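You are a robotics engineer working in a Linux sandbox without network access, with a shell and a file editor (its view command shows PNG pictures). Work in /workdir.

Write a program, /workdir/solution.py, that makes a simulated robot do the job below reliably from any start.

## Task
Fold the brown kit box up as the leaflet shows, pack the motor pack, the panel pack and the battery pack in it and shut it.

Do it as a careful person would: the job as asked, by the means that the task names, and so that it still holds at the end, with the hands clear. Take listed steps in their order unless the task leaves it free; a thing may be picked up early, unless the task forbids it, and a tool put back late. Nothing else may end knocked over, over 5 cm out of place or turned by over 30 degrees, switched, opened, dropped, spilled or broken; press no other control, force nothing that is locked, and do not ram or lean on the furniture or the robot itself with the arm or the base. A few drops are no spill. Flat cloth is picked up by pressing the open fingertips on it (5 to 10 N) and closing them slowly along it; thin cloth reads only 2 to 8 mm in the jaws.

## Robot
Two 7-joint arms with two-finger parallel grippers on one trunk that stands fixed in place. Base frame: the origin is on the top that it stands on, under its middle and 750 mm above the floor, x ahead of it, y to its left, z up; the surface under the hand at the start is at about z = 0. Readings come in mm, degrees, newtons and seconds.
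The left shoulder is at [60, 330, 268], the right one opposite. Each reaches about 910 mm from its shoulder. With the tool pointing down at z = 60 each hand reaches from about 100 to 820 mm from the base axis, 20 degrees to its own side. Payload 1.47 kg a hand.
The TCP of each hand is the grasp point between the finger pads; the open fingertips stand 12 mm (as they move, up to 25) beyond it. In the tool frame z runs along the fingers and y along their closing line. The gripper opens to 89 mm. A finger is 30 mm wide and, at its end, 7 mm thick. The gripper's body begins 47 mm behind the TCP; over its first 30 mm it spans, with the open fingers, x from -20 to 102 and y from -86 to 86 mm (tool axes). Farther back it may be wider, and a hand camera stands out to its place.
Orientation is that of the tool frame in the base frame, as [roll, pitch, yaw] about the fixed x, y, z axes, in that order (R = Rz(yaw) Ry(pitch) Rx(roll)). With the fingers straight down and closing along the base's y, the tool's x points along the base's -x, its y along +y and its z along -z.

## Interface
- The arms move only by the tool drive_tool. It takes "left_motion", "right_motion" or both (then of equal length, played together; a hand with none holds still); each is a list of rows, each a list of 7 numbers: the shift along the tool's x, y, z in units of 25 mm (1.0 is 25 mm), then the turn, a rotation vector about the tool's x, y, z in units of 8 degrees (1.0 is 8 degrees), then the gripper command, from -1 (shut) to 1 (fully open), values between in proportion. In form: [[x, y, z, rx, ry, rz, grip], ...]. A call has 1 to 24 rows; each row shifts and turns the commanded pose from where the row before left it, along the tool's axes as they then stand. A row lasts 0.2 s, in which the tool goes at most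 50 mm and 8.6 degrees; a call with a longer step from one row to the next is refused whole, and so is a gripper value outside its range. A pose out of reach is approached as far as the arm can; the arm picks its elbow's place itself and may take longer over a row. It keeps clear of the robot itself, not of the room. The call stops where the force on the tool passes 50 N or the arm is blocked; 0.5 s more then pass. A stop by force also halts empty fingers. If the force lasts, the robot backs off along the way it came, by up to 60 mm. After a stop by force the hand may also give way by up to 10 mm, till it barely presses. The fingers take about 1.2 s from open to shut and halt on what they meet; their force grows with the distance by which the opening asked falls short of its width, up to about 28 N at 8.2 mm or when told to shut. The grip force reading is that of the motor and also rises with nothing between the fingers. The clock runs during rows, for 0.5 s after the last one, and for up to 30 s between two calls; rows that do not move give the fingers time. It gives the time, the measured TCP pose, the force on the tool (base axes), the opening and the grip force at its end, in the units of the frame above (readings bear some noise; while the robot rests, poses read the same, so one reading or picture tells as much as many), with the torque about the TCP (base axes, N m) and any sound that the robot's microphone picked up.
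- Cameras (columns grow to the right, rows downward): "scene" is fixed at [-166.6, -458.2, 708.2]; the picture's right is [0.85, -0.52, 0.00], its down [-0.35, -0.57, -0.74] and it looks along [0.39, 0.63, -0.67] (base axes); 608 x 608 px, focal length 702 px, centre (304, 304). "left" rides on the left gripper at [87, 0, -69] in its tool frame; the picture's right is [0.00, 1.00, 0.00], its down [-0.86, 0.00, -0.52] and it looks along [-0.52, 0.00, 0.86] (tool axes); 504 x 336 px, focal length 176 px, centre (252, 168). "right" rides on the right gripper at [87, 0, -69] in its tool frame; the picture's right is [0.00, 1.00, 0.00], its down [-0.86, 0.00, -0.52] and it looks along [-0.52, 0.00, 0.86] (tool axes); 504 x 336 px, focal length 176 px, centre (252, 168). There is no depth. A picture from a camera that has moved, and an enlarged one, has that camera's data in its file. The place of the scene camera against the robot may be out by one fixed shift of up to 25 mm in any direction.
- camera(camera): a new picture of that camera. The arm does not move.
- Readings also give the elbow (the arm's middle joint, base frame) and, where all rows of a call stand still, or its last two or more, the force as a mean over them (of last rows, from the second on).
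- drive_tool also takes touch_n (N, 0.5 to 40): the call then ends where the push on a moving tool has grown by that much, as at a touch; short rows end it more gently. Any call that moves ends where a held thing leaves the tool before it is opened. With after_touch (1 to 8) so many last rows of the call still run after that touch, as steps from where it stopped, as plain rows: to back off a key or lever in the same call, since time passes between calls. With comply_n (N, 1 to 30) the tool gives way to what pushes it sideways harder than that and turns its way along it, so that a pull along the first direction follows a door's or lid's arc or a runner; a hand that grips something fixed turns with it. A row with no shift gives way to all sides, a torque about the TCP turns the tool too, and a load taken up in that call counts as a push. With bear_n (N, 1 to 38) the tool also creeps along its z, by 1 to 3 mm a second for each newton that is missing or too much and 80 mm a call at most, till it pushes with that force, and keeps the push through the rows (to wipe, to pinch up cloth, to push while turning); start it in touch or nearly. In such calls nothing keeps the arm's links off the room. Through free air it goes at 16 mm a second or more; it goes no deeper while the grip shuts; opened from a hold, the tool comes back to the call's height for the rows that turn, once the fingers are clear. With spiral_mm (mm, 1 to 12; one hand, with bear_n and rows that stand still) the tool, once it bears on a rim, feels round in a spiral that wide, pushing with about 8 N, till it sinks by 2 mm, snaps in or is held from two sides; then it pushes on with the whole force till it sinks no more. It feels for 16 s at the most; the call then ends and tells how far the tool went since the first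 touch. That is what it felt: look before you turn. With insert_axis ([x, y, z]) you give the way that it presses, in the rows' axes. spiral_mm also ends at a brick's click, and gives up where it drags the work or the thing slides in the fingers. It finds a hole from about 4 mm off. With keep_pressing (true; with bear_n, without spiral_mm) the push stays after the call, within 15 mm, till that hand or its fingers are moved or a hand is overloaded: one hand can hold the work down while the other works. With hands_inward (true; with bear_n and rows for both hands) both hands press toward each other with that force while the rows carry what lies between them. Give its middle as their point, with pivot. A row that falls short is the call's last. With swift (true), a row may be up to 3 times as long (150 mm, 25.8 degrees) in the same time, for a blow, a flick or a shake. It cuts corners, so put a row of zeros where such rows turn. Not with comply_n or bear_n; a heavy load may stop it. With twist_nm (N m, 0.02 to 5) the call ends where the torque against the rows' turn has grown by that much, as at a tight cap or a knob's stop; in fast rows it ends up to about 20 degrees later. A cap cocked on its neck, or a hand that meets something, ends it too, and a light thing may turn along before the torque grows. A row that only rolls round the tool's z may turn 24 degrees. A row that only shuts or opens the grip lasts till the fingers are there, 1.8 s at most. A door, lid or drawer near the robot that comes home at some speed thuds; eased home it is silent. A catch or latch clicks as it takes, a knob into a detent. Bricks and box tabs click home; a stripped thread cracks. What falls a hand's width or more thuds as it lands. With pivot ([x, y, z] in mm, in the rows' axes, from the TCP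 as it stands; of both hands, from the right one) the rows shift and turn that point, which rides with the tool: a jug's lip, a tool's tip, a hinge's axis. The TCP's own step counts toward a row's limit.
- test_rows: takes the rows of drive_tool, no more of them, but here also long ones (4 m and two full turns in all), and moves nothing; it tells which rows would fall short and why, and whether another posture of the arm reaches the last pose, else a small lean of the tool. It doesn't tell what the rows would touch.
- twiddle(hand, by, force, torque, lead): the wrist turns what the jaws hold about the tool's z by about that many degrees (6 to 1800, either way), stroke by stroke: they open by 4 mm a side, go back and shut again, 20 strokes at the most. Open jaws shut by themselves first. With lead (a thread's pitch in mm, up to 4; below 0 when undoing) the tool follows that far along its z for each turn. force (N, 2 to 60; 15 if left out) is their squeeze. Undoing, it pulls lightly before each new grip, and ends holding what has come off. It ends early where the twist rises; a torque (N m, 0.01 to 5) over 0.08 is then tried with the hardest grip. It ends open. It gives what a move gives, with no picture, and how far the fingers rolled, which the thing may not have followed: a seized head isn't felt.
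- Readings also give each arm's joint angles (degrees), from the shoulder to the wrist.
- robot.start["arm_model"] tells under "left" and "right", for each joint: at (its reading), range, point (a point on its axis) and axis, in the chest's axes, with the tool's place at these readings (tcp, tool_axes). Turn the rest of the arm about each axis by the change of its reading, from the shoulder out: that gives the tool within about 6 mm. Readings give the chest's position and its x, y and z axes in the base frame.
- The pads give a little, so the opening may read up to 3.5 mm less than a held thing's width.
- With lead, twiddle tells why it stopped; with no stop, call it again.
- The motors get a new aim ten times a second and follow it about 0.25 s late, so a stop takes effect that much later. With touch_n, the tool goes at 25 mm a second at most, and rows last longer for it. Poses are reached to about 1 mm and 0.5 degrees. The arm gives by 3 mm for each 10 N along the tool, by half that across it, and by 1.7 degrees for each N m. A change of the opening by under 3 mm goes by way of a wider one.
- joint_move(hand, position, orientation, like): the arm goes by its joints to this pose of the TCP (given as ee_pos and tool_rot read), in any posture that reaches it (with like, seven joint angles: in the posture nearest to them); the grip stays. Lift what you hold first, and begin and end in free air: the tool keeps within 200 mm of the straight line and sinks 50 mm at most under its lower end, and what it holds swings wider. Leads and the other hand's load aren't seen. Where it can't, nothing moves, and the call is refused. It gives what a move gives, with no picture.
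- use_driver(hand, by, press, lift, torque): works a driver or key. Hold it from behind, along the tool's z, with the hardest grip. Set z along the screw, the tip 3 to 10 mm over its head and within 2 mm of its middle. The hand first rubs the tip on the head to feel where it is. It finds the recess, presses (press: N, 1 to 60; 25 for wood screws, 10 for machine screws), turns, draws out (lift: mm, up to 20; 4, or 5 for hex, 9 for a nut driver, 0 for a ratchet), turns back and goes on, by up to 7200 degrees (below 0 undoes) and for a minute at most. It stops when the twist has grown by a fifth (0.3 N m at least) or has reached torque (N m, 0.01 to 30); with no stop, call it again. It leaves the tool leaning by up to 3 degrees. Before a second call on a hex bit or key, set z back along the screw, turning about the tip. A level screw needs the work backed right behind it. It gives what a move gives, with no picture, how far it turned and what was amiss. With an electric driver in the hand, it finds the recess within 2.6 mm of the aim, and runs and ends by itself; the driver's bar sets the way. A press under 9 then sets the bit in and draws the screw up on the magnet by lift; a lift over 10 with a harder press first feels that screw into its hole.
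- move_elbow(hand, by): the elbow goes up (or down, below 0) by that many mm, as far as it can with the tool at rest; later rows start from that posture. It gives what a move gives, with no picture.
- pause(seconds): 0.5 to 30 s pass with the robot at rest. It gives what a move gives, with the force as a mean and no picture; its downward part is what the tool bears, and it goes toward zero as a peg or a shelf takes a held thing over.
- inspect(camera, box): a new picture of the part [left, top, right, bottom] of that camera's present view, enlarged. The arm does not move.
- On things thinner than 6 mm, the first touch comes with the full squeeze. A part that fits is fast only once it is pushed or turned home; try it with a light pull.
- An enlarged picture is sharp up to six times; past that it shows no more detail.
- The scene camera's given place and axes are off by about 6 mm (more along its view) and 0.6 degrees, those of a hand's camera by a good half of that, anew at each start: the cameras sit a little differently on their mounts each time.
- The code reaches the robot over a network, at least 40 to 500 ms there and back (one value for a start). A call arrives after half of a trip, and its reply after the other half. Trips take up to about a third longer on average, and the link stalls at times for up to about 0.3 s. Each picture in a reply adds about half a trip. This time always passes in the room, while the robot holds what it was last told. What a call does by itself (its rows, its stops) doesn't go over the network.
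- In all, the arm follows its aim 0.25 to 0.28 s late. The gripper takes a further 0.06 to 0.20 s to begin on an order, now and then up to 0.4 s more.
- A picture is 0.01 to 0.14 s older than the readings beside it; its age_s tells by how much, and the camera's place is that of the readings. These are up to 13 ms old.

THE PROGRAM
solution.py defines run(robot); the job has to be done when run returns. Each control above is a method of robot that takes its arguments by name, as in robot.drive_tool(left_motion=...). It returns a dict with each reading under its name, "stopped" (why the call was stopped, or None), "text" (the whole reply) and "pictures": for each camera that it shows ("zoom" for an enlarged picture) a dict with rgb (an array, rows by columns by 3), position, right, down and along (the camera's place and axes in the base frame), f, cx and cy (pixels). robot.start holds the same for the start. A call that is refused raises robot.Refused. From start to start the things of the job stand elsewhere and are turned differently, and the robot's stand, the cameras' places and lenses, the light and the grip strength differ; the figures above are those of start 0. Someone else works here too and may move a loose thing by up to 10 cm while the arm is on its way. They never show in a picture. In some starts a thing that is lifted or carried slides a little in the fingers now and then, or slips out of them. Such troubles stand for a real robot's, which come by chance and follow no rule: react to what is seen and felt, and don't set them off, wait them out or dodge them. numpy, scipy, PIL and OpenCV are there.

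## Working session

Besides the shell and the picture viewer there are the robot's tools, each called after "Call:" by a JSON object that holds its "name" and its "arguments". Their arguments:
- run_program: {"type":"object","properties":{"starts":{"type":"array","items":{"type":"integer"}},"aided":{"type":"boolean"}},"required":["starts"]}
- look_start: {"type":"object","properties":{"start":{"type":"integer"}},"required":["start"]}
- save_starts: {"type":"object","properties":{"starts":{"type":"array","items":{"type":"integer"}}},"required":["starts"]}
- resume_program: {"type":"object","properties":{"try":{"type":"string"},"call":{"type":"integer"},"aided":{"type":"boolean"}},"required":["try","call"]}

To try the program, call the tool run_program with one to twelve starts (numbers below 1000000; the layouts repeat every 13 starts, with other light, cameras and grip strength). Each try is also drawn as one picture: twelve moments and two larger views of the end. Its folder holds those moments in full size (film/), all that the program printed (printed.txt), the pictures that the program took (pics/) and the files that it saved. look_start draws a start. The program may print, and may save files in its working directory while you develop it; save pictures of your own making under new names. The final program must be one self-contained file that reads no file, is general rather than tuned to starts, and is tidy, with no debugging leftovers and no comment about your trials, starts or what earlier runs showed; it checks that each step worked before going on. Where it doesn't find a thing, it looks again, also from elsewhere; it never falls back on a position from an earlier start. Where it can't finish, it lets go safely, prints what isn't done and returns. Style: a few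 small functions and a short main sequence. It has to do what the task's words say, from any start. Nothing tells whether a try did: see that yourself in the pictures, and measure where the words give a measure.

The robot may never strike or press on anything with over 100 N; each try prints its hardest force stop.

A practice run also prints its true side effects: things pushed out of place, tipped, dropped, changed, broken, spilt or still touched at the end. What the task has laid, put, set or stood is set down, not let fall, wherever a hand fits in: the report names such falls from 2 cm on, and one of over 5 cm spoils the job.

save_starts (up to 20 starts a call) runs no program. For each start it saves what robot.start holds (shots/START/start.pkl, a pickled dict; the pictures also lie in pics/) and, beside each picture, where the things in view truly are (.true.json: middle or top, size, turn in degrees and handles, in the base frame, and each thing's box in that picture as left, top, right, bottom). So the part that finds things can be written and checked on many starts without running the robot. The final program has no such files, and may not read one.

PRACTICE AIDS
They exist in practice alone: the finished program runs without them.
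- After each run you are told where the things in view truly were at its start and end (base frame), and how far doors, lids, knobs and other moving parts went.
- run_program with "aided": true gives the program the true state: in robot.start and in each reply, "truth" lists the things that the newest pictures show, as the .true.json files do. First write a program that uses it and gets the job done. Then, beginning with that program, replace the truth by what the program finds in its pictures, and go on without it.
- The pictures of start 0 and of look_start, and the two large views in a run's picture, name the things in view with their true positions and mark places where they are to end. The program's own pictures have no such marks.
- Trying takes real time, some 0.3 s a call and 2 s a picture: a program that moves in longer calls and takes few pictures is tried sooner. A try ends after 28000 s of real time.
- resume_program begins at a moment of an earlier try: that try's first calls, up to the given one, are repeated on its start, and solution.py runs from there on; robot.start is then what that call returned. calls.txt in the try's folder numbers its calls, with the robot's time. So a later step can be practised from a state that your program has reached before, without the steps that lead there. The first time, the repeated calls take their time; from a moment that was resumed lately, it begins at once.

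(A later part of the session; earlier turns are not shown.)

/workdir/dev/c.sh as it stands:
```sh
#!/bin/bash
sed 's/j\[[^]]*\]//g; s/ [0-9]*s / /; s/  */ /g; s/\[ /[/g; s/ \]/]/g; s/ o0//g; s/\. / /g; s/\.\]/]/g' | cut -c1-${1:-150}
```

```bash
cd /workdir && grep -h "^lifted\|^let go" runs/070_start{78,79,80}/log.txt | dev/c.sh 200; echo; echo "#90"; grep -n "TROUBLE" runs/070_start90/log.txt | cut -c1-100; sed -n '/==== survey/,/==== far_side/p' runs/070_start90/log.txt | dev/c.sh 220 | head -40
```

```text
lifted N[64.3 32.4 218.4] e[1.2 1 -0.4] F[-1 1 -5] o3 F[-34.4 -25.4 31.6] e[1.4 4.9 7.7] F[1 -2 18] bw=90 flap=27 lid=7 box[6 1 9] -1 t3
let go N[63.3 219.6 212.9] e[0 0 0] F[0 0 0] o50 bw=38 flap=50 lid=0 box[4 4 6] 1 t3
lifted N[60.5 28 219.9] e[-2.6 -3.4 1.1] F[1 2 -8] o3 F[-38.9 -24 29.5] e[-1.4 3 8.9] F[-2 -4 22] bw=90 flap=26 lid=6 box[-1 3 6] 0 t3
let go N[59.8 215.3 212] e[0 0 0] F[1 0 -2] o50 bw=40 flap=48 lid=1 box[-1 5 2] 0
lifted N[62.2 32.3 218.1] e[-0.9 0.9 -0.7] F[1 1 -6] o3 F[-40 -26 29.3] e[0.3 4.5 6.4] F[0 -2 19] bw=88 flap=28 lid=7 box[-1 1 5] 0 t3
let go N[62.6 217.9 213.2] e[0 0 0] F[0 1 0] o50 bw=38 flap=50 lid=0 box[-1 3 2] 0

#90
46:TROUBLE far_side stopped in row 9 (left hand): the force on the tool passed its limit at 54 N (th
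59:TROUBLE far_side stopped in row 9 (left hand): the force on the tool passed its limit at 64 N (th
178:TROUBLE near_wing a pose was out of reach
187:TROUBLE near_wing a pose was out of reach
201:TROUBLE near_wing a pose was out of reach
==== survey done, calls 93
state box[0 1 2] -0
bring [5.3 0.5 0] -26.116428320079848
 see look True err[0.1 -0.1] -0.3 moved [0.1 0.8] 
hold N[-68.4 -5.5 27.6] e[-5.6 -5 8.8] F[-8 2 23] box[1 0 2] 0
table F[133.5 -9.7 25.3] e[0.9 0.3 2] F[0 -1 3] o46 box[2 -1 2] 0
swept F[123.8 -10.5 26.1] e[6.2 -0.5 0.8] F[10 0 1] o47 box[2 -1 2] 0
lean F[122.4 -11.2 28] e[7.9 -1.2 2.7] F[14 0 0] o48 fs=4 box[2 -1 2] 0
 high 0.0 off 0.7 more 9.4
first F[114.2 -11.9 52.4] e[5.5 -1.9 2.5] F[9 -1 1] o48 fs=34 box[1 -2 2] 0
 off 0.9
released F[127.6 -10.2 26.1] e[0 0 0] F[0 1 0] o45 fs=12 box[1 -2 2] 0
folded F[60.3 -9.5 50.9] e[6.2 0.5 9.1] F[7 -4 13] o25 fbe=-24 ffe=-24 fs=146 box[1 -2 1] 0
left F[94.3 -9.1 136.2] e[0 0 0] F[-1 0 0] o40 fbe=-10 ffe=-10 fs=75 box[1 -2 2] -1
 see look True err[0.3 -0.6] 0.8 moved [1.5 -2.2] fs=76/75 ffe=-9/-10 fbe=-11/-10
beside F[108.9 -96.2 35] e[0 0 0] F[1 -1 0] ffe=17 fs=83 box[0 1 2] -1
ear in F[74.1 -49.9 37.8] e[0 0 0] F[-1 0 1] ffe=148 fs=70 box[0 1 2] -1
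ear out F[78.2 -102.4 92.2] e[0 0 0] F[-1 1 0] ffe=76 fs=67 box[0 1 2] -1
 ! 125 stopped in row 9 (left hand): the force on the tool passed its limit at 54 N (the readings are from after the stop) (hand on the other arm)
TROUBLE far_side stopped in row 9 (left hand): the force on the tool passed its limit at 54 N (the readings are from after the stop) (hand on the other arm); the commanded pose is now the measured one
at N[147.7 -2.3 274.6] e[0 0 0] F[6 5 4] F[139.7 -128.8 187.6] e[0 0 0] F[0 -2 -3] o45 box[1 1 2] 0
reset N[248 88.8 341.8] e[0 0 0] F[0 0 0] o89 box[1 1 2] 0
 see look_round True err[-0 -0.9] -0.1 moved [1 0.2] fs=68/67 ffe=78/76 fbe=-12/-10
AGAIN far_side
state fbe=-10 ffe=76 fs=67 box[0 1 2] 0
bring [2.7 1.8 0] -25.861247213143287
 see look True err[0.1 -0.3] -0.3 moved [0.1 0.6] 
hold N[-71.8 -4.1 27.9] e[-4.3 -5.7 9.4] F[-4 1 22] box[0 -1 2] 0
beside F[111.5 -98.9 35.6] e[0 0 0] F[0 0 0] box[0 -1 2] 0
ear in F[75.4 -49.2 39.6] e[0 0 0] F[0 -1 0] fbe=-6 ffe=146 fs=56 box[0 -1 2] 0
ear out F[76.1 -104.7 91.2] e[0 0 0] F[-1 0 -1] ffe=79 fs=60 box[0 -1 2] 0
 ! 158 stopped in row 9 (left hand): the force on the tool passed its limit at 64 N (the readings are from after the stop) (hand on the other arm)
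TROUBLE far_side stopped in row 9 (left hand): the force on the tool passed its limit at 64 N (the readings are from after the stop) (hand on the other arm); the commanded pose is now the measured one
at N[131.9 -14.5 263.1] e[0 0 0] F[-1 -1 0] F[150.5 -116.7 204.7] e[0 0 0] F[1 1 4] o45 box[1 -1 2] 0
reset N[246.6 88 342] e[0 0 0] F[0 0 0] o89 box[1 -1 2] 0
 see look_round True err[-0.3 -0.1] 0.0 moved [1.1 -1.6] fs=60/60 ffe=81/79 fbe=-7/-6
AGAIN far_side
state fbe=-6 ffe=79 fs=60 box[0 0 2] -0
bring [1.6 2.8 0] -26.00637393229863
 see look True err[0.2 0.4] -0.1 moved [0.5 0.5] 
```

```bash
cd /workdir && sed -n '/==== clear_the_way/,$p' runs/070_start90/log.txt | dev/c.sh 250 | head -36
```

```text
==== clear_the_way done, calls 362
state fbe=93 ffe=90 fs=90 fw=89 iw=91 nbe=94 nfe=90 ns=89 wt=88 box[-1 1 2] -1
bring [-31.2 -76.8 0] -0.5225232739190346
 see look True err[1.3 -0.1] 0.9 moved [0.8 0.8] 
pinched N[94.9 37.2 40.5] e[0 0 0] F[0 0 0] o3 box[-1 -1 2] 0
carried N[97 39.6 40.1] e[2.1 2.4 -0.4] F[-1 4 12] o3 box[0 13 2] 0
 see look_round True err[0.5 -0.8] 0.1 moved [0.5 12.2] 
bring [-0.5 -12.2 0] -0.12120771133416497
 see look True err[1.4 -1] 0.2 moved [1 -0.2] 
hold N[62.8 185 28.2] e[8.3 -4.4 8.2] F[8 2 22] box[-1 0 2] -0
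 ! 389 right hand out of reach, approached as far as the arm can: row 3 (row 3: the arm would meet the other arm; short by 11.0 mm and 1.0 degrees)
TROUBLE near_wing a pose was out of reach
at N[62.6 184.9 28.2] e[8.1 -4.5 8.2] F[6 2 22] F[-113.1 175.2 141.9] e[0 0 0] F[0 0 0] o45 box[-1 0 2] -0
 see look_round True err[0.6 -0.4] 0.1 moved [-0.9 -0.4] nwg=1/0
AGAIN near_wing
state fbe=93 ffe=90 fs=90 fw=89 iw=91 nbe=94 nfe=90 ns=89 wt=88 box[-1 0 2] -0
bring [-0.6 -11.6 0] -0.13003958453089126
 see look True err[1.5 -0.6] 0.3 moved [1 -0.3] 
hold N[61.4 186.6 28.2] e[9.1 -2.3 12.6] F[4 1 25] box[-2 1 2] -0
 ! 417 right hand out of reach, approached as far as the arm can: row 3 (row 3: the arm would meet the other arm; short by 8.0 mm and 1.0 degrees)
TROUBLE near_wing a pose was out of reach
at N[61.3 186.6 28.2] e[9 -2.3 12.6] F[4 0 24] F[-114 176.3 142.2] e[0 0 0] F[1 0 0] o44 box[-2 1 2] -0
 see look_round True err[1.1 -0.7] 0.1 moved [-0.5 -0] nwg=1/0
AGAIN near_wing
state fbe=93 ffe=90 fs=90 fw=89 iw=91 nbe=94 nfe=90 ns=89 wt=88 box[-1 1 2] -0
bring [-1.1 -11.3 0] -0.07641735401850269
 see look True err[2.1 -1] 0.3 moved [1 -0.4] 
hold N[63 185.3 28.2] e[9.1 -2.7 9.1] F[5 0 22] box[-1 0 2] -0
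 ! 443 right hand out of reach, approached as far as the arm can: row 3 (row 3: the arm would meet the other arm; short by 4.0 mm and 0.0 degrees)
table F[-114.9 178.2 141.6] e[0 0 0] F[0 0 1] o45 box[-1 0 2] -0
 ! 444 right hand out of reach, approached as far as the arm can: row 1 (row 1: the arm would meet the other arm; short by 3.0 mm and 0.0 degrees)
swept F[-114.9 177.9 141.7] e[0 0 0] F[0 0 1] o45 box[-2 0 2] -0
no edge
 ! 445 right hand out of reach, approached as far as the arm can: row 1 (row 1: the arm would meet the other arm; short by 11.0 mm and 1.0 degrees)
TROUBLE near_wing a pose was out of reach
at N[62.8 185.3 28.2] e[8.9 -2.7 9.1] F[4 -1 21] F[-114.9 177.9 141.7] e[0 0 0] F[-1 0 0] o45 box[-2 0 2] -0
```

```bash
cd /workdir && for s in 81 86 80 88; do echo "# $s"; grep -n -B7 -A4 "^TROUBLE \(carry\|roll\|near_w\)" runs/070_start$s/log.txt | cut -d- -f2- | dev/c.sh 190 | head -30; done; grep -h "^carried N" runs/06[78]*/log.txt runs/070*/log.txt | dev/c.sh 150 | awk 'NR%2==0' | head -40
```

```text
# 81
T80 N[54 63.6 73.7] e[1 1.4 -0.5] F[-1 4 3] o59 F[46.2 -80.4 107.4] e[1.2 0.2 0.8] F[0 -2 0] flap=87 box[-8 -28 2] -11
T106 N[54.9 62.9 73] e[1.9 0.7 -0.1] F[1 3 5] o60 F[46.6 -69.5 106.2] e[1.6 -0 2.2] F[2 -3 1] bw=82 flap=98 box[-8 -28 2] -11
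RESULT B {'bw': 82, 'lid': 35, 'flap': 98} [-7.8 -28.3]
spoilt N[55 63.3 53.9] e[2 1.1 1.6] F[-1 2 12] o60 bw=91 flap=56 lid=46 box[-8 -30 2] -11
 see look_round True err[-0.2 41.4] -0.7 BIGERR moved [-5.5 -2.5] bw=52/47 lid=38/24 flap=35/56
bring [5.4 4 0] 14.655226569485365
 see look True err[0.3 5.1] -0.5 BIGERR moved [0.5 -36.3] 
252:TROUBLE carry the box is not where it was
at N[24.5 295.7 340.1] e[0.2 -0.3 -0.1] F[0 0 -1] o89 F[16.1 -69.9 128.1] e[0 0 0] F[0 1 0] o36 bw=47 lid=24 box[0 -41 2] 1
 see look_round True err[-0.1 29.2] -0.7 BIGERR moved [0.2 -12.1] bw=53/47 lid=31/24 flap=44/56
bring [5.3 16.1 0] 14.680564145891339
 see look True err[0.4 4.3] -0.5 BIGERR moved [0.5 -24.9] 
257:TROUBLE carry the box is not where it was
at N[24.2 307.9 340.1] e[0.2 -0.3 -0.1] F[0 0 0] o89 F[21.5 -68.6 122.8] e[0 0 0] F[1 0 0] o36 box[0 -29 2] 1
 see look_round True err[0 14] -0.6 BIGERR moved [0.1 -15.3] bw=56/47 lid=20/24 flap=44/56
bring [5.2 31.4 0] 14.634529050364307
 see look True err[1.1 6.3] 0.1 BIGERR moved [1 -7.7] 
# 86
T80 N[53.3 62.5 74.5] e[0.3 0.3 0.3] F[1 2 5] o58 F[45.3 -83.5 102.2] e[0 0 0] F[1 -1 1] flap=63 box[-12 -31 2] -11
T106 N[53.8 62.4 74.1] e[0.8 0.2 1] F[0 3 3] o59 F[45.1 -70.3 103.3] e[0 0 0] F[0 -1 1] bw=81 flap=68 lid=27 box[-12 -31 2] -11
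RESULT D {'bw': 81, 'lid': 27, 'flap': 68} [-11.8 -31.1]
spoilt N[54.4 63 53.4] e[1.4 0.9 1.1] F[-1 2 4] o58 bw=91 flap=54 lid=31 box[-12 -34 2] -11
 see look_round True err[1.4 44.4] 0.2 BIGERR moved [-5.1 -3.7] bw=51/47 lid=38/23 flap=75/54
bring [4.1 5.9 0] -10.198199034120364
 see look True err[1.1 1.9] 0.2 moved [-0.3 -42.5] 
257:TROUBLE carry the box is not where it was
at N[46.4 297.5 340.5] e[0 -0.2 -0.2] F[1 0 0] o89 F[19 -67.4 125.2] e[0 0 0] F[0 0 0] o36 bw=47 lid=23 box[-1 -44 2] 0
 see look_round True err[1.1 22.6] 0.2 BIGERR moved [-0.3 -21.8] bw=51/47 lid=28/23 flap=75/54
bring [4.4 27.7 0] -10.20641517268615
 see look True err[1.9 3.2] -0.2 BIGERR moved [0.8 -19.4] 
262:TROUBLE carry the box is not where it was
at N[46.7 319.3 340.5] e[0 -0.2 -0.2] F[0 0 0] o89 F[17.5 -70.4 126.1] e[0 0 0] F[0 0 1] o36 box[-1 -23 2] 0
 see look_round True err[1.5 9.4] 0.4 BIGERR moved [0.4 -13.2] bw=56/47 lid=16/23 flap=55/54
bring [3.8 40.9 0] -10.37810776131667
 see look True err[1.5 3.9] 0.1 BIGERR moved [-0 -5.5] 
# 80
before F[-35.3 -179.8 79.9] e[0 0 0] F[0 0 0] box[0 -1 2] -0
up F[-47.3 -77.8 89.1] e[-1.3 -0.8 -1] F[-1 -4 2] o20 ffe=90 fw=91 iw=34 nfe=97 wt=8 box[0 1 2] -1
astride F[-82 -74.4 61.6] e[0.1 -0.4 0.2] F[0 -4 5] o89 iw=41 box[-1 2 2] -1
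side in F[-75.1 -72.5 68.7] e[-2.1 0.5 0.9] F[-3 -3 6] o66 iw=52 nfe=90 ns=88 wt=14 box[-1 2 2] -1
press F[-71.3 -66.3 67.3] e[-0.5 -0.3 5.4] F[-4 -10 16] o65 iw=48 wt=43 box[0 3 2] -1
 ! 209 stopped in row 1 (right hand): the held thing left the tool
 see look True err[0.7 3.1] -0.3 moved [4.1 14.9] wt=41/41 iw=57/54
100:TROUBLE roll_wall the box is not where it was
at N[55.8 -54.9 151] e[0 0 0] F[0 0 0] o55 F[-69.1 -62.4 68.7] e[1.7 3.6 6.8] F[1 0 15] o64 fs=81 fw=85 iw=54 box[3 12 2] 1
 see look_round True err[-0.8 -1] -0.3 moved [5.8 21.6] fw=43/51 wt=50/21 iw=92/28 fs=76/75 ns=70/69 ffe=89/76 nfe=88/77
AGAIN roll_wall
state fbe=-11 ffe=76 fs=75 fw=51 iw=28 nbe=-11 nfe=77 ns=69 wt=21 box[1 1 2] 0
# 88
carried N[97.2 34.3 41.7] e[0.6 -3.6 4.6] F[0 4 14] o3 box[0 -3 12] -1 t3
 see look_round True err[-0.9 -0.9] 0.5 moved [-0.9 -5.9] 
bring [0.9 5.9 0] -0.5417004581373703
 see look True err[-0.6 -0.3] 0.5 moved [0.3 0.6] 
hold N[62.9 185.9 28.3] e[8.5 -5.9 9.5] F[7 1 21] lid=3 box[1 1 9] 1 t4
table F[-119.2 183.2 28.8] e[0.3 -0.8 2.4] F[0 -1 3] o45 box[1 1 9] 1 t4
swept F[-108.5 183.4 31.1] e[-4 -0.6 2.3] F[-7 1 1] o47 box[1 1 9] 1 t4
150:TROUBLE near_wing the card gives way
at N[62.8 185.9 28.2] e[8.4 -5.9 9.4] F[4 0 25] F[-66.6 183.5 31.3] e[-0.7 -0.5 2.5] F[-2 0 2] o46 box[1 1 9] 1 t4
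 see look_round True err[-1 -1.4] 0.5 moved [0.7 -1.1] nwg=3/0
AGAIN near_wing
state fbe=94 ffe=90 fs=92 fw=89 iw=91 nbe=92 nfe=90 ns=89 wt=88 box[1 1 9] 0 t3
```

```bash
cd /workdir && cat dev/see.py
```

```text
def across(*rows):
    """An outline that is the same on both sides of x = 0, from rows of (half width, y)."""
    return [*rows, *[(-x, y) for x, y in rows[::-1]]]


def blank():
    """The panels: what each hangs on, a point of its crease, the way out from there, its flat outline."""
    panels = {'floor': (None, (0, 71.7), -Y, across((96.3, 71.7), (96.3, -71.5))),
              'front wall': ('floor', (0, -71.5), -Y, across((98, -71.5), (98, -119.3))),
              'wall top': ('front wall', (0, -119.3), -Y, across((95.5, -119.3), (95, -126.3))),
              'inner wall': ('wall top', (0, -126.3), -Y, across((95, -126.3), (92, -172.6))),
              'back wall': (None, (0, 71.7), Y, across((95, 71.7), (95, 119.9))),
              'lid': ('back wall', (0, 119.9), Y, across((92, 119.9), (92, 252.6))),
              'flap': ('lid', (0, 252.6), Y, across((88, 252.6), (76, 293)))}
    for name, side in (('far ', 1), ('near ', -1)):
        for part, parent, crease, out, outline in (
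                ('side', 'floor', (96.3, 0), X, [(96.3, -68.5), (145, -68.5), (145, 68.5), (96.3, 68.5)]),
                ('front ear', name + 'side', (0, -68.2), -Y, [(100, -68.2), (143.7, -68.2), (143.7, -108), (134, -127.5), (100, -127.5)]),
                ('back ear', name + 'side', (0, 68.2), Y, [(99, 68.2), (143.7, 68.2), (143.7, 105), (134, 124.7), (99, 124.7)]),
                ('tab', 'inner wall', (0, -172), -Y, [(35, -172), (72, -172), (69, -175.8), (38, -175.8)]),
                ('wing', 'lid', (92, 0), X, [(92, 126), (107, 131.5), (120, 146), (132.3, 171), (132.3, 231.5), (92, 248)])):
            panels[name + part] = parent, np.multiply(crease, (side, 1)), out * (side, 1, 1), np.multiply(outline, (side, 1))
    return {name: (parent, vec(*crease, 1.5), np.cross(out, Z), np.array([[(*outline[min(i, len(outline) - 1)], z) for i in range(6)] for z in (0, 3)]))
            for name, (parent, crease, out, outline) in panels.items()}


PANELS = blank()
GRID = np.moveaxis(np.mgrid[-100:900:10, -800:800:10, 4:5][..., 0], 0, 2).astype(float)
CUBE = np.array([[np.roll((a, b, c), k) for a, b in ((-1, -1), (1, -1), (1, 1), (-1, 1))] for k in range(3) for c in (-1, 1)]) / 2


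def faces(frame, angle):
    """The corners of both faces of every panel in the base frame, with the creases at these angles."""
    placed, corners = {None: (frame.axes, frame.origin)}, []
    swings = Rotation.from_rotvec([axis * angle[name] for name, (_, _, axis, _) in PANELS.items()], degrees=True).as_matrix()
    for swing, (name, (parent, crease, _, flat)) in zip(swings, PANELS.items()):
        axes, origin = placed[parent]
        placed[name] = axes @ swing, origin + axes @ (crease - swing @ crease)
        corners += [*(flat @ placed[name][0].T + placed[name][1])]
    return np.array(corners)


def outside(corners, rays):
    """By what angle each ray from the origin misses the convex faces; below 0 where it hits one."""
    fences = np.cross(corners, np.roll(corners, 1, 1))
    fences *= -np.sign(np.einsum('fki,fi->f', fences, corners.mean(1)))[:, None, None]
    size = np.linalg.norm(fences, axis=2, keepdims=True)
    fences = np.where(size > 1e-6, fences, fences[:, :1]) / np.where(size > 1e-6, size, size[:, :1])
    return (fences.astype('f4') @ rays.T).max(1).min(0)


def grown(mask, pixels):
    return cv2.dilate(mask.astype('u1'), np.ones((2 * pixels + 1,) * 2, 'u1')) > 0


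class Camera:
    """A camera's colour cast, taken from the green table, and how it sits on its mount."""

    def __init__(self, picture):
        rgb = picture['rgb'].reshape(-1, 3) + 1.0
        r, b = (rgb[:, ::2] / rgb[:, 1:2]).T
        self.green = np.median((rgb / rgb[:, 1:2])[(r > .6) & (r < .86) & (b > .7) & (b < 1) & (rgb[:, 1] > 50)], 0)
        self.mount = np.zeros(6)


class View:
    """A picture, labelled card (1) or table (-1), with the rays along the line between the two."""

    def __init__(self, camera, picture):
        self.camera, self.picture = camera, picture
        self.rgb = cv2.GaussianBlur(picture['rgb'].astype('f4'), (0, 0), 0.6) / camera.green.astype('f4') + 1
        r, g, b = self.rgb.transpose(2, 0, 1)
        card = (r - b > .48 * g) & (r > 1.42 * g) & (r < 2.1 * g) & (b > .5 * g) & (g > 20)
        table = (abs(r - g) < .13 * g) & (abs(b - g) < .13 * g) & (g > 28)
        self.label = card.astype('f4') - table
        self.rim = self.contour(r - g, grown(card, 2) & grown(table, 2))

    def contour(self, signal, where):
        """The rays where a signal falls to half of its strength nearby."""
        level, points = signal - cv2.dilate(signal, np.ones((5, 5), 'u1')) / 2, []
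        for step in ((0, 1), (1, 0)):
            beside = np.roll(level, np.negative(step), (0, 1))
            crossed = where & (level * beside < 0)
            points += [np.argwhere(crossed) + np.outer(level[crossed] / (level - beside)[crossed], step)]
        return self.rays(np.concatenate(points)[:, ::-1])

    def rays(self, pixels):
        picture = self.picture
        rays = np.c_[pixels + 0.5 - (picture['cx'], picture['cy']), np.full(len(pixels), picture['f'])]
        return (rays / np.linalg.norm(rays, axis=1, keepdims=True)).astype('f4')

    def place(self):
        axes = np.stack([self.picture[name] for name in ('right', 'down', 'along')], 1)
        mount = self.camera.mount
        return self.picture['position'] + axes @ mount[:3], axes @ Rotation.from_rotvec(mount[3:], degrees=True).as_matrix()

    def miss(self, corners, rays):
        """By about how many pixels the rays miss these faces."""
        position, axes = self.place()
        return outside((corners - position) @ axes, rays) * self.picture['f']

    def project(self, points):
        position, axes = self.place()
        seen = (points - position) @ axes
        return seen[..., :2] / np.maximum(seen[..., 2:], 1) * self.picture['f'] + (self.picture['cx'] - .5, self.picture['cy'] - .5)

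    def covered(self, corners):
        """The mask of the pixels that show these faces."""
        mask = np.zeros(self.label.shape, 'u1')
        for face in np.int32(self.project(corners).clip(-4000, 4000) * 4):
            cv2.fillConvexPoly(mask, face, 1, shift=2)
        return mask > 0

    def where(self, mask):
        """Which points of the table's grid lie under this mask."""
        return cv2.remap(mask.astype('u1'), self.project(GRID).astype('f4'), None, cv2.INTER_NEAREST) > 0

    def ignore(self, points):
        """Takes the card's label off these points."""
        mask = np.zeros(self.label.shape, 'u1')
        for point in np.int32(self.project(points).clip(-99, 999)):
            cv2.circle(mask, point, 11, 1, -1)
        self.label[(mask > 0) & (self.label > 0)] = 0


def climb(score, state, steps):
    """Changes the state in ever smaller steps for as long as its score grows."""
    best = score(state)
    for scale in (16, 8, 4, 2, 1):
        before = None
        while before != best:
            before = best
            for step in (*np.diag(steps), *-np.diag(steps)):
                while (value := score(state + scale * step)) > best:
                    best, state = value, state + scale * step
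    return best, state


def settle(misses, spread, scales=(4, 1.5, 0.6)):
    """The changes, each expected within its spread, that bring most of the misses to zero."""
    change, spread = np.zeros(len(spread)), np.array(spread, float)
    for scale in np.repeat(scales, 3):
        now = misses(change * spread)
        slopes = np.stack([misses((change + step) * spread) - now for step in np.diag(np.minimum(.1, .3 / spread))], 1) / np.minimum(.1, .3 / spread)
        weighted = slopes.T / (1 + (now / scale) ** 2) ** 2 / 4
        change -= np.linalg.solve(weighted @ slopes + np.eye(len(spread)), weighted @ now + change)
    return change * spread


def fit_box(views, frame, angle, cameras=()):
    """Fits the box's place and its bent creases to the card's outline, and the mounts of these cameras too."""
    bent = [name for name in angle if angle[name]]
    mounts = [camera.mount for camera in cameras]
    rims = [view.rim[abs(view.miss(faces(frame, angle), view.rim)) < 15] for view in views]

    def changed(by):
        for camera, mount, more in zip(cameras, mounts, by[3 + len(bent):].reshape(-1, 6)):
            camera.mount = mount + more
        return (Frame(*(frame.origin[:2] + by[:2]), frame.yaw + by[2], frame.mirror),
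                {**angle, **{name: angle[name] + more for name, more in zip(bent, by[3:])}})

    def misses(by):
        corners = faces(*changed(by))
        return np.concatenate([view.miss(corners, rim) for view, rim in zip(views, rims)])
    return changed(settle(misses, [20, 20, 10] + [2 if name == 'floor' else 5 for name in bent] + [4, 4, 4, .4, .4, .4] * len(cameras)))


def search_box(views, frames, angle, expected):
    """The place, and the angles of the expected creases, at which the box covers most card and least table."""
    def unpack(state):
        return Frame(*state[:3], frames[0].mirror), {**angle, **dict(zip(expected, state[3:]))}

    def score(state):
        corners = faces(*unpack(state))
        odd = abs(state[3:] - list(expected.values())).sum() + 100 * np.maximum(0, abs(state[3:] - 50) - 65).sum()
        moved = min(35, np.linalg.norm(state[:2] - frames[0].origin[:2]))
        return sum(view.label[view.covered(corners)].sum() for view in views) - 1.5 * odd - 10 * moved
    starts = {(*frame.origin[:2], frame.yaw, *[guess[name] for name in expected]) for frame in frames for guess in (angle, expected)}
    return unpack(max((climb(score, vec(*start), [2, 2, 1] + [2] * len(expected)) for start in starts), key=lambda found: found[0])[1])


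class Pack:
    """A block by the middle of its bottom, its turn and its size."""

    def __init__(self, bottom, yaw, size):
        self.bottom, self.along, self.size = bottom, turn(Z, yaw) @ X, size
        self.faces = bottom + (CUBE + Z / 2) * size @ turn(Z, yaw).T


def patches(view, mask):
    """The patches of a mask, lettering filled in, that lie on table or on card or wood, and that ground's height."""
    mask = ~grown(~grown(mask, 3), 3)
    for outline in cv2.findContours(mask.astype('u1'), cv2.RETR_EXTERNAL, cv2.CHAIN_APPROX_SIMPLE)[0]:
        if cv2.contourArea(outline) > 60:
            patch = cv2.fillConvexPoly(np.zeros(mask.shape, 'u1'), cv2.convexHull(outline), 1) > 0
            ground = view.label[grown(patch, 7) & ~grown(patch, 2)]
            if abs(ground).mean() > 0.4:
                yield patch, 8 * (ground.mean() > -0.3)


def fit_pack(view, patch, ground, size):
    """How well a pack explains a patch of the picture (1 at best), and how it then lies."""
    position, axes = view.place()
    ray = axes @ view.rays(np.argwhere(patch).mean(0)[None, ::-1])[0]
    ray /= min(ray[2], -0.1)
    start = position + ray * (ground + size[2] / 2 - position[2]) - Z * size[2] / 2
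    label = np.where(patch, 1, np.interp(view.label, [-1, 0, 1], [-0.4, -0.2, -1])) / patch.sum()

    def placed(state):
        return Pack(start + vec(*state[:2], 0) + ray * abs(state[2]), state[3], size)

    def score(state):
        return label[view.covered(placed(state).faces)].sum() - abs(state[2]) / 250
    best, state = max((climb(score, vec(0, 0, 0, yaw), [.5, .5, 1, 1]) for yaw in (0, 60, 120)), key=lambda found: found[0])
    return best, placed(state)
```

```bash
cd /workdir && for s in 80 84; do echo "# $s"; sed -n '1,/==== survey/p' runs/070_start$s/log.txt | dev/c.sh 190 | head -24; done; echo; grep -H "^dragged" runs/068*/log.txt runs/070*/log.txt | sed 's/runs.0//; s/.log.txt//' | dev/c.sh 110 | head -60
```

```text
# 80
 see find_blank True err[-1.5 -3.5] 0.2 moved [161.8 -144.1] 
reset F[-42.8 206.5 231.7] e[0 0 0] F[0 0 0] o89 box[1 4 2] -0
 see look_round True err[-1.7 -0.6] 0.1 moved [-0.2 2.9] 
bring [-112.5 269.8 0] 11.939538532754426
 see look True err[1 -3.4] 0.1 BIGERR moved [2.7 -2.8] 
hold F[5.2 21.1 29.5] e[1.1 1.6 3.4] F[1 0 8] box[-1 4 2] 1
 ! 19 stopped in row 10 (right hand): the force on the tool passed its limit at 50 N (the readings are from after the stop)
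TROUBLE drag_blank stopped in row 10 (right hand): the force on the tool passed its limit at 50 N (the readings are from after the stop); the commanded pose is now the measured one
at N[24.9 490.2 342.2] e[0 0 0] F[0 0 0] o89 F[-14.2 65.7 30] e[0 0 0] F[-1 0 2] box[-15 35 2] 1
 see look_round True err[-0.9 -0.3] -0.7 moved [-17.7 34.5] 
bring [-96.6 238.5 0] 11.746352342259314
 see look True err[1.5 -3.5] -0.6 BIGERR moved [2.4 -3.2] 
hold F[18.3 -10.5 29.6] e[-0.1 1.1 3.5] F[0 -1 9] box[-2 5 2] 1
dragged F[-53.7 164.8 29.9] e[0.2 0.5 3.8] F[3 -3 10] box[-50 122 2] 1
 see look_round True err[0.3 -0.5] -0.1 moved [-50 121.6] 
bring [-47.4 120.7 0] 11.149229056033136
 see look True err[1.2 -3.2] 0.1 moved [0.9 -2.7] 
hold F[51.3 -44.4 29.7] e[1.1 0.9 3.3] F[0 -2 9] box[-1 4 2] -0
dragged F[-5.9 96.5 29.7] e[0.4 0.6 3.3] F[2 -4 11] box[-39 92 2] 2
 see look_round True err[1.8 -0] -0.3 moved [-37.8 91.6] 
bring [-9.1 32.3 0] 9.264555273275334
 see look True err[2.3 -2.9] -0.0 BIGERR moved [0.6 -2.8] 
hold F[42.7 -43 29.6] e[0.2 2.2 3.2] F[1 0 8] box[-2 4 2] 0
dragged F[31.7 -3.9 29.7] e[1 1.4 3.3] F[1 -4 11] box[-9 28 2] 1
# 84
 see find_blank True err[0.1 -2.5] 0.8 moved [120.1 184.5] 
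reset F[28.3 249.3 231.8] e[0 0 0] F[2 0 0] o89 box[0 3 2] 1
 see look_round True err[4 -3.9] 0.5 BIGERR moved [4.1 -1.4] 
bring [9.8 331.8 0] 4.501967836526603
 see look True err[7.8 -1.7] -0.5 BIGERR moved [3.9 2.3] 
hold F[25.2 57.3 29.8] e[-0.1 -0.5 3.7] F[1 -1 11] box[-7 2 2] -0
dragged F[32 244.3 29.8] e[0.3 -3.3 3.7] F[0 -4 11] box[8 144 2] 5
 see look_round True err[3.6 -3.4] -0.1 BIGERR moved [11.7 140.8] 
bring [15.1 188 0] 10.112651435158455
 see look True err[8.7 -8.5] 0.0 BIGERR moved [5.1 -5.2] 
hold F[12.5 -43.5 29.6] e[1.6 1.4 2.3] F[-1 -2 12] box[-8 8 2] 0
 ! 34 stopped in row 4 (left hand): the force on the tool passed its limit at 50 N (the readings are from after the stop)
TROUBLE drag_blank stopped in row 4 (left hand): the force on the tool passed its limit at 50 N (the readings are from after the stop); the commanded pose is now the measured one
at N[220.8 342.8 342] e[0 0 0] F[0 0 -1] o89 F[13.4 -32.2 30.2] e[0 0 0] F[0 0 1] box[-8 15 2] 0
 see look_round True err[3.7 -3] -0.1 BIGERR moved [-5.8 12.8] 
bring [15.5 180.3 0] 10.057404729685828
 see look True err[8.9 -7.6] 0.1 BIGERR moved [5.1 -4.6] 
hold F[11.5 -44.3 29.8] e[0.7 2.2 3.9] F[-1 -1 9] box[-9 9 2] 0
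dragged F[27.5 143.8 29.7] e[-0.2 1.1 3.8] F[1 -4 9] box[6 126 2] 1
 see look_round True err[3.5 -5.8] -0.1 BIGERR moved [9.4 120.1] 
bring [2 64.9 0] 11.109911277884436
 see look True err[8.8 -7.1] 0.1 BIGERR moved [5.3 -1.3] 
hold F[9.6 -42.7 29.9] e[0.2 1.2 3.7] F[0 -2 8] box[-9 7 2] 0
dragged F[14 35.8 29.8] e[1.1 2.2 3.6] F[1 -6 12] box[-3 60 2] -1

68_start65:dragged F[-27.2 -54.4 27.4] e[2.6 2.2 4.1] F[4 -2 11] box[-37 3 2] -5
68_start65:dragged F[19.6 -57.6 27.2] e[1.1 2.1 3.3] F[4 0 8] box[-8 2 2] -1
68_start66:dragged F[-13 -77.6 27.3] e[1.2 1 2.9] F[4 -1 11] box[-46 -8 2] -1
68_start66:dragged F[38.3 -63.3 27.6] e[2.2 3.4 4.1] F[2 1 9] box[-10 -3 2] -0
68_start67:dragged F[-71.4 193.5 29.8] e[-0.8 1.4 2.7] F[1 -3 10] box[-56 129 2] 0
68_start67:dragged F[-13.5 113 29.5] e[1 0.3 2.4] F[2 -5 12] box[-44 97 2] 2
68_start67:dragged F[30.9 1.2 29.6] e[0.8 1.2 3.9] F[2 -4 12] box[-10 30 2] 1
68_start68:dragged F[-19 -65.5 27.3] e[3.4 3.3 5.4] F[4 1 11] box[-56 -6 2] -2
68_start68:dragged F[39.6 -60.6 27.4] e[3.6 5.3 4.1] F[4 1 8] box[-13 -5 2] 0
68_start69:dragged F[-95.5 191.7 29.7] e[0.7 -0 2.4] F[4 -3 13] box[-79 128 2] 2
68_start69:dragged F[-17.1 107 29.5] e[0.5 1.7 3.9] F[2 -4 10] box[-60 103 2] 3
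68_start69:dragged F[41.2 -4.9 29.9] e[1.2 0.5 3.5] F[1 -4 11] box[-10 27 2] 1
68_start70:dragged F[-26 -88.4 27.4] e[3.4 3.6 5.2] F[4 1 10] box[-45 -22 2] -3
68_start70:dragged F[27.4 -67.1 27.4] e[2.5 4 4.8] F[2 3 8] box[-11 -14 2] -0
68_start71:dragged F[31.1 246.8 29.7] e[0 1.4 3.4] F[1 -4 10] box[15 133 2] 6
68_start71:dragged F[29.9 144.1 29.7] e[1.4 -0.7 3.1] F[0 -4 9] box[15 117 2] -0
68_start71:dragged F[14.3 46.3 29.9] e[-0.2 -1.4 4.8] F[1 -4 11] box[5 58 2] -1
68_start71:dragged F[11.9 -19.7 29.8] e[0.9 0.3 3.5] F[1 -5 12] box[0 17 2] -1
68_start72:dragged F[69.5 -55.8 27.3] e[-0.3 2 3.3] F[-5 -1 10] box[23 -3 2] 3
68_start72:dragged F[41.8 -56.7 27.4] e[-1.1 0.5 3.3] F[-3 1 9] box[8 -5 2] 1
68_start74:dragged F[-86.5 -25.4 27.5] e[5.4 3.4 4.5] F[3 -1 9] box[-65 27 2] -6
68_start74:dragged F[-7.9 -55.1 27.3] e[4.9 2.2 3.9] F[4 1 9] box[-12 3 2] -2
68_start75:dragged F[76.8 -83.3 27.2] e[-2.1 2.1 3.9] F[-4 2 8] box[23 -23 2] 4
68_start75:dragged F[44.2 -61 27.3] e[-1.4 2.3 4.3] F[-3 2 8] box[5 -7 2] 2
68_start76:dragged F[-23.6 2.5 29.3] e[2.9 -1.3 3.6] F[2 -2 11] box[-25 32 2] -2
68_start76:dragged F[7.8 -36 28.6] e[3 5.3 4.9] F[3 -2 10] box[-4 6 2] -0
68_start77:dragged F[107.8 198.6 29.6] e[0.1 -1 4.1] F[-2 -4 12] box[66 141 2] 6
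68_start77:dragged F[45.4 113.5 30.1] e[-1.1 -0.2 4.4] F[0 -1 2] box[41 82 2] -2
68_start77:dragged F[2.4 17.7 29.8] e[0.3 0.5 2.8] F[-3 -5 11] box[11 38 2] -1
70_start78:dragged F[-26.2 -52.6 27.4] e[0.3 -0.5 4.1] F[4 0 10] box[-29 5 2] -3
70_start78:dragged F[10.3 -59.6 27.3] e[2.5 0.2 4.3] F[4 -1 9] box[-11 -2 2] -2
70_start79:dragged F[-16 -79.1 27.3] e[1.8 1.1 4.5] F[7 0 13] box[-51 -11 2] -2
70_start79:dragged F[37.2 -66.5 27.1] e[2.7 3.5 3.1] F[3 3 9] box[-15 -12 2] -2
70_start80:dragged F[-53.7 164.8 29.9] e[0.2 0.5 3.8] F[3 -3 10] box[-50 122 2] 1
70_start80:dragged F[-5.9 96.5 29.7] e[0.4 0.6 3.3] F[2 -4 11] box[-39 92 2] 2
70_start80:dragged F[31.7 -3.9 29.7] e[1 1.4 3.3] F[1 -4 11] box[-9 28 2] 1
70_start81:dragged F[-16.3 -57.2 27.3] e[2.8 4.4 3.3] F[4 -1 12] box[-47 1 2] -2
70_start81:dragged F[32.8 -65.2 27.6] e[2.6 3.2 5.8] F[3 1 8] box[-11 -7 2] -1
70_start82:dragged F[-97.3 185.6 29.7] e[-1.5 -1.5 3] F[2 -3 7] box[-71 112 2] 2
70_start82:dragged F[-23.4 122.8 29.5] e[-0.7 0.2 4] F[2 -4 7] box[-61 105 2] 4
70_start82:dragged F[36.9 3.1 29.8] e[-0.5 -1.6 3] F[0 -3 6] box[-11 27 2] 1
70_start84:dragged F[32 244.3 29.8] e[0.3 -3.3 3.7] F[0 -4 11] box[8 144 2] 5
70_start84:dragged F[27.5 143.8 29.7] e[-0.2 1.1 3.8] F[1 -4 9] box[6 126 2] 1
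70_start84:dragged F[14 35.8 29.8] e[1.1 2.2 3.6] F[1 -6 12] box[-3 60 2] -1
70_start86:dragged F[-10.7 -48.1 27.4] e[-1 2.1 4.7] F[4 -1 11] box[-30 7 2] -1
70_start88:dragged F[80.1 -84.4 27.3] e[-0.3 2.2 3.4] F[-2 0 8] box[32 -20 2] 3
70_start88:dragged F[43.2 -61.9 27.4] e[-3.8 3.9 4.3] F[-4 3 8] box[10 -7 2] 1
70_start90:dragged F[106.3 206.5 29.6] e[-0.9 -0.3 2] F[-3 -5 14] box[60 146 2] 7
70_start90:dragged F[47.1 123.3 29.5] e[0 -0.4 2.9] F[-3 -4 10] box[19 65 2] -1
70_start90:dragged F[17.6 56.9 29.8] e[3.1 -0.4 4.5] F[-1 -3 8] box[19 68 2] -1
70_start90:dragged F[-11.8 -14.2 29.8] e[-0.1 0.4 3.3] F[0 -3 12] box[1 23 2] -1
```

```bash
cd /workdir && for s in 070_start80 070_start84; do grep -A2 "^hold" runs/$s/log.txt | grep "^hold\|^at\|TROUBLE" | head -5 | cut -c1-260;  grep -A1 "TROUBLE drag" runs/$s/log.txt | tail -1 | cut -c1-300; done; grep -l "TROUBLE drag_blank" runs/*/log.txt; for f in $(grep -l "TROUBLE drag_blank" runs/*/log.txt); do grep -B2 "TROUBLE drag_blank" $f | cut -c1-170 | head -2; done
```

```text
hold 28s  F[ 5.2 21.1 29.5] e[1.1 1.6 3.4] F[1 0 8] o0 j[ 50 -11  15 166  -1  36 -14]  box[-1  4  2] 1
TROUBLE drag_blank stopped in row 10 (right hand): the force on the tool passed its limit at 50 N (the readings are from after the stop); the commanded pose is now the measured one
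hold 48s  F[ 18.3 -10.5  29.6] e[-0.1  1.1  3.5] F[ 0 -1  9] o0 j[ 49 -11  16 166   0  37 -14]  box[-2  5  2] 1
hold 70s  F[ 51.3 -44.4  29.7] e[1.1 0.9 3.3] F[ 0 -2  9] o0 j[ 46   4  24 150  -6  39  -5]  box[-1  4  2] -0
hold 90s  F[ 42.7 -43.   29.6] e[0.2 2.2 3.2] F[1 0 8] o0 j[ 48  19  29 131 -14  47   7]  box[-2  4  2] 0
at 31s  N[ 24.9 490.2 342.2] e[0. 0. 0.] F[0 0 0] o89 j[ 54 -60 -27 135 -24 101  35] F[-14.2  65.7  30. ] e[0. 0. 0.] F[-1  0  2] o0 j[ 51  -4  18 158  -3  38  -9]  box[-15  35   2] 1
hold 26s  F[25.2 57.3 29.8] e[-0.1 -0.5  3.7] F[ 1 -1 11] o0 j[ 56 -13  17 168  -4  37 -20]  box[-7  2  2] -0
hold 47s  F[ 12.5 -43.5  29.6] e[1.6 1.4 2.3] F[-1 -2 12] o0 j[ 54  -6  20 161  -7  37 -21]  box[-8  8  2] 0
TROUBLE drag_blank stopped in row 4 (left hand): the force on the tool passed its limit at 50 N (the readings are from after the stop); the commanded pose is now the measured one
hold 65s  F[ 11.5 -44.3  29.8] e[0.7 2.2 3.9] F[-1 -1  9] o0 j[ 53  -5  22 160  -7  37 -20]  box[-9  9  2] 0
hold 86s  F[  9.6 -42.7  29.9] e[0.2 1.2 3.7] F[ 0 -2  8] o0 j[ 56  15  24 136 -15  45  -9]  box[-9  7  2] 0
at 48s  N[220.8 342.8 342. ] e[0. 0. 0.] F[ 0  0 -1] o89 j[ 54 -60 -28 135 -24 101  34] F[ 13.4 -32.2  30.2] e[0. 0. 0.] F[0 0 1] o0 j[ 54  -4  20 159  -8  38 -19]  box[-8 15  2] 0
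runs/056_start2/log.txt
runs/057_start12/log.txt
runs/067_start64/log.txt
runs/070_start80/log.txt
runs/070_start84/log.txt
hold 62s  F[ 66.5 -49.4  27.1] e[0.9 3.5 6.1] F[ 1 -2 13] o0 j[ 51  12  22 142 -10  27   5]  box[0 0 2] 0
   ! 43 stopped in row 3 (right hand): the force on the tool passed its limit at 50 N (the readings are from after the stop)
hold 25s  F[54.5 21.7 29.5] e[2.7 0.8 2.9] F[ 0 -1 13] o0 j[ 59 -15  16 170  -6  35 -31]  box[1 0 2] 0
   ! 17 stopped in row 5 (right hand): the force on the tool passed its limit at 50 N (the readings are from after the stop)
hold 62s  F[-21.7 -43.2  29.7] e[1.2 1.9 1.8] F[2 1 9] o0 j[ 59  -4  23 159 -10  35 -26]  box[-8  2  2] 0
   ! 35 stopped in row 9 (right hand): the force on the tool passed its limit at 50 N (the readings are from after the stop)
hold 28s  F[ 5.2 21.1 29.5] e[1.1 1.6 3.4] F[1 0 8] o0 j[ 50 -11  15 166  -1  36 -14]  box[-1  4  2] 1
   ! 19 stopped in row 10 (right hand): the force on the tool passed its limit at 50 N (the readings are from after the stop)
hold 47s  F[ 12.5 -43.5  29.6] e[1.6 1.4 2.3] F[-1 -2 12] o0 j[ 54  -6  20 161  -7  37 -21]  box[-8  8  2] 0
   ! 34 stopped in row 4 (left hand): the force on the tool passed its limit at 50 N (the readings are from after the stop)
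```

```bash
cd /workdir && for f in runs/068*/log.txt runs/070*/log.txt; do echo -n "${f:5:11} "; sed -n '/==== clear_the_way/,/==== near_wing/p' $f | grep "^carried\|^hold" | head -2 | dev/c.sh 95 | tr '\n' ' '; echo; done
```

```text
068_start65 carried N[96.3 36.9 40.6] e[0.7 -3.1 3.5] F[-1 1 6] o3 box[0 -6 6] 0 t3 hold N[62.9 184.7 28.4] e[8.7 -4.8 8.7] F[5 2 21] box[1 0 7] 0 t3 
068_start66 carried N[95.9 36.8 38.4] e[1.5 0.2 -0.4] F[0 2 2] o3 box[0 -3 2] 0 hold N[62.7 184.9 28.4] e[7.8 -4.5 8.5] F[5 1 22] box[-1 -2 2] -1 
068_start67 carried N[95.8 37.2 38.1] e[0 0 0] F[-1 1 1] o3 box[-1 -2 2] 0 hold N[62.9 185.3 28.2] e[8.7 -3.6 9.8] F[6 2 21] box[0 1 2] -0 
068_start68 carried N[96.1 35.1 41.2] e[-0.4 -2.6 2.6] F[-1 1 6] o3 box[0 -4 6] 0 t3 hold N[62.4 186.2 28.1] e[8.9 -6.1 8.5] F[5 1 22] box[0 1 7] 0 t3 
068_start69 carried N[96.8 37.7 38.6] e[0.8 -0 -0.3] F[0 0 5] o3 box[0 -1 2] 0 hold N[63.1 185.4 27.9] e[8.1 -3.5 9.3] F[6 -1 23] box[-1 0 2] 0 
068_start70 carried N[96.3 38.2 38.1] e[0 0 0] F[0 -1 0] o3 box[0 -1 2] 0 hold N[63.3 185 28.3] e[7.3 -3.9 9.1] F[5 2 22] box[-2 0 2] -0 
068_start71 carried N[97.2 38.8 38.1] e[0 0 0] F[0 -1 0] o3 box[1 -1 2] -0 hold N[62.2 185.5 28.2] e[8.6 -4.2 9.9] F[6 1 23] box[-1 -1 2] -0 
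068_start72 carried N[96.5 37.5 38.8] e[0.2 -0.7 0.2] F[-1 1 3] o3 box[0 -1 2] -0 hold N[63 185.1 28.3] e[7.4 -3.4 9.3] F[5 2 23] box[-1 1 2] 0 
068_start74 carried N[95.9 39.7 35.9] e[0 0 0] F[0 0 -1] o3 box[0 -2 2] -0 hold N[63.1 185.1 28.3] e[8.1 -7.1 9.7] F[6 1 21] box[-1 -1 2] -0 
068_start75 carried N[97.9 36 42.8] e[1.7 -1.8 4.2] F[0 2 12] o3 box[1 -5 12] -0 t3 hold N[63.4 185.6 28.2] e[9 -4.4 9.1] F[6 1 21] lid=3 box[1 -1 9] 0 t4 
068_start76 carried N[97.1 37.9 40.6] e[0 0 0] F[1 0 0] o3 box[1 -2 2] 0 hold N[59.8 185.6 28.1] e[9.7 -5 10.9] F[8 1 20] box[-1 0 2] -0 
068_start77 carried N[97.5 36.4 38.8] e[0 0 0] F[1 1 1] o3 box[1 -2 2] 0 hold N[62.5 185.4 28] e[6.8 -6.7 9.6] F[6 1 21] box[-2 -1 2] -0 
070_start78 carried N[98.9 35.3 41.6] e[2.5 -2.5 3.7] F[0 0 5] o3 box[3 -6 6] 0 t2 hold N[63.4 185.9 28.1] e[7.5 -5.1 10.6] F[5 1 21] box[0 -2 7] -0 t3 
070_start79 carried N[97.2 39.7 36.7] e[-1.1 0.2 -0.1] F[-2 -2 2] o3 box[1 -1 2] 0 hold N[61.9 185 28.1] e[8.9 -3.9 11] F[6 -1 21] box[-1 1 2] -0 
070_start80 carried N[97.1 38.8 37.6] e[0 0 0] F[0 1 -1] o3 box[0 0 2] 0 hold N[63.2 185.8 28] e[10 -3.8 8.7] F[6 1 22] box[0 1 2] 0 
070_start81 carried N[96.6 36.6 41.6] e[1.8 -2.7 2.1] F[-1 2 5] o3 bw=3 box[0 -5 6] 0 t3 hold N[64.1 184.7 28.3] e[9.1 -3.7 11.1] F[5 1 23] box[1 1 7] 0 t3 
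070_start82 carried N[97.7 39.5 38.2] e[0 0 0] F[1 0 -1] o3 box[2 -2 2] 0 hold N[64.1 184.8 28.3] e[7 -7.1 8.9] F[5 -1 23] box[0 -1 2] -0 
070_start84 carried N[95.2 41 38.6] e[0 0 0] F[-1 0 -1] o3 box[-1 0 2] -0 hold N[61.9 186.3 28.1] e[9.5 -3.9 8] F[5 2 21] box[0 -1 2] 0 
070_start86 carried N[98.5 35.7 39.8] e[0.7 -3.3 1.3] F[1 3 7] o3 bw=4 box[2 -6 6] -0 t4 hold N[62.2 185.2 28.4] e[9.1 -3.9 9.1] F[6 0 20] box[-1 0 7] -0 t4 
070_start88 carried N[97.2 34.3 41.7] e[0.6 -3.6 4.6] F[0 4 14] o3 box[0 -3 12] -1 t3 hold N[62.9 185.9 28.3] e[8.5 -5.9 9.5] F[7 1 21] lid=3 box[1 1 9] 1 t4 
070_start90 carried N[97 39.6 40.1] e[2.1 2.4 -0.4] F[-1 4 12] o3 box[0 13 2] 0 hold N[62.8 185 28.2] e[8.3 -4.4 8.2] F[8 2 22] box[-1 0 2] -0 
```

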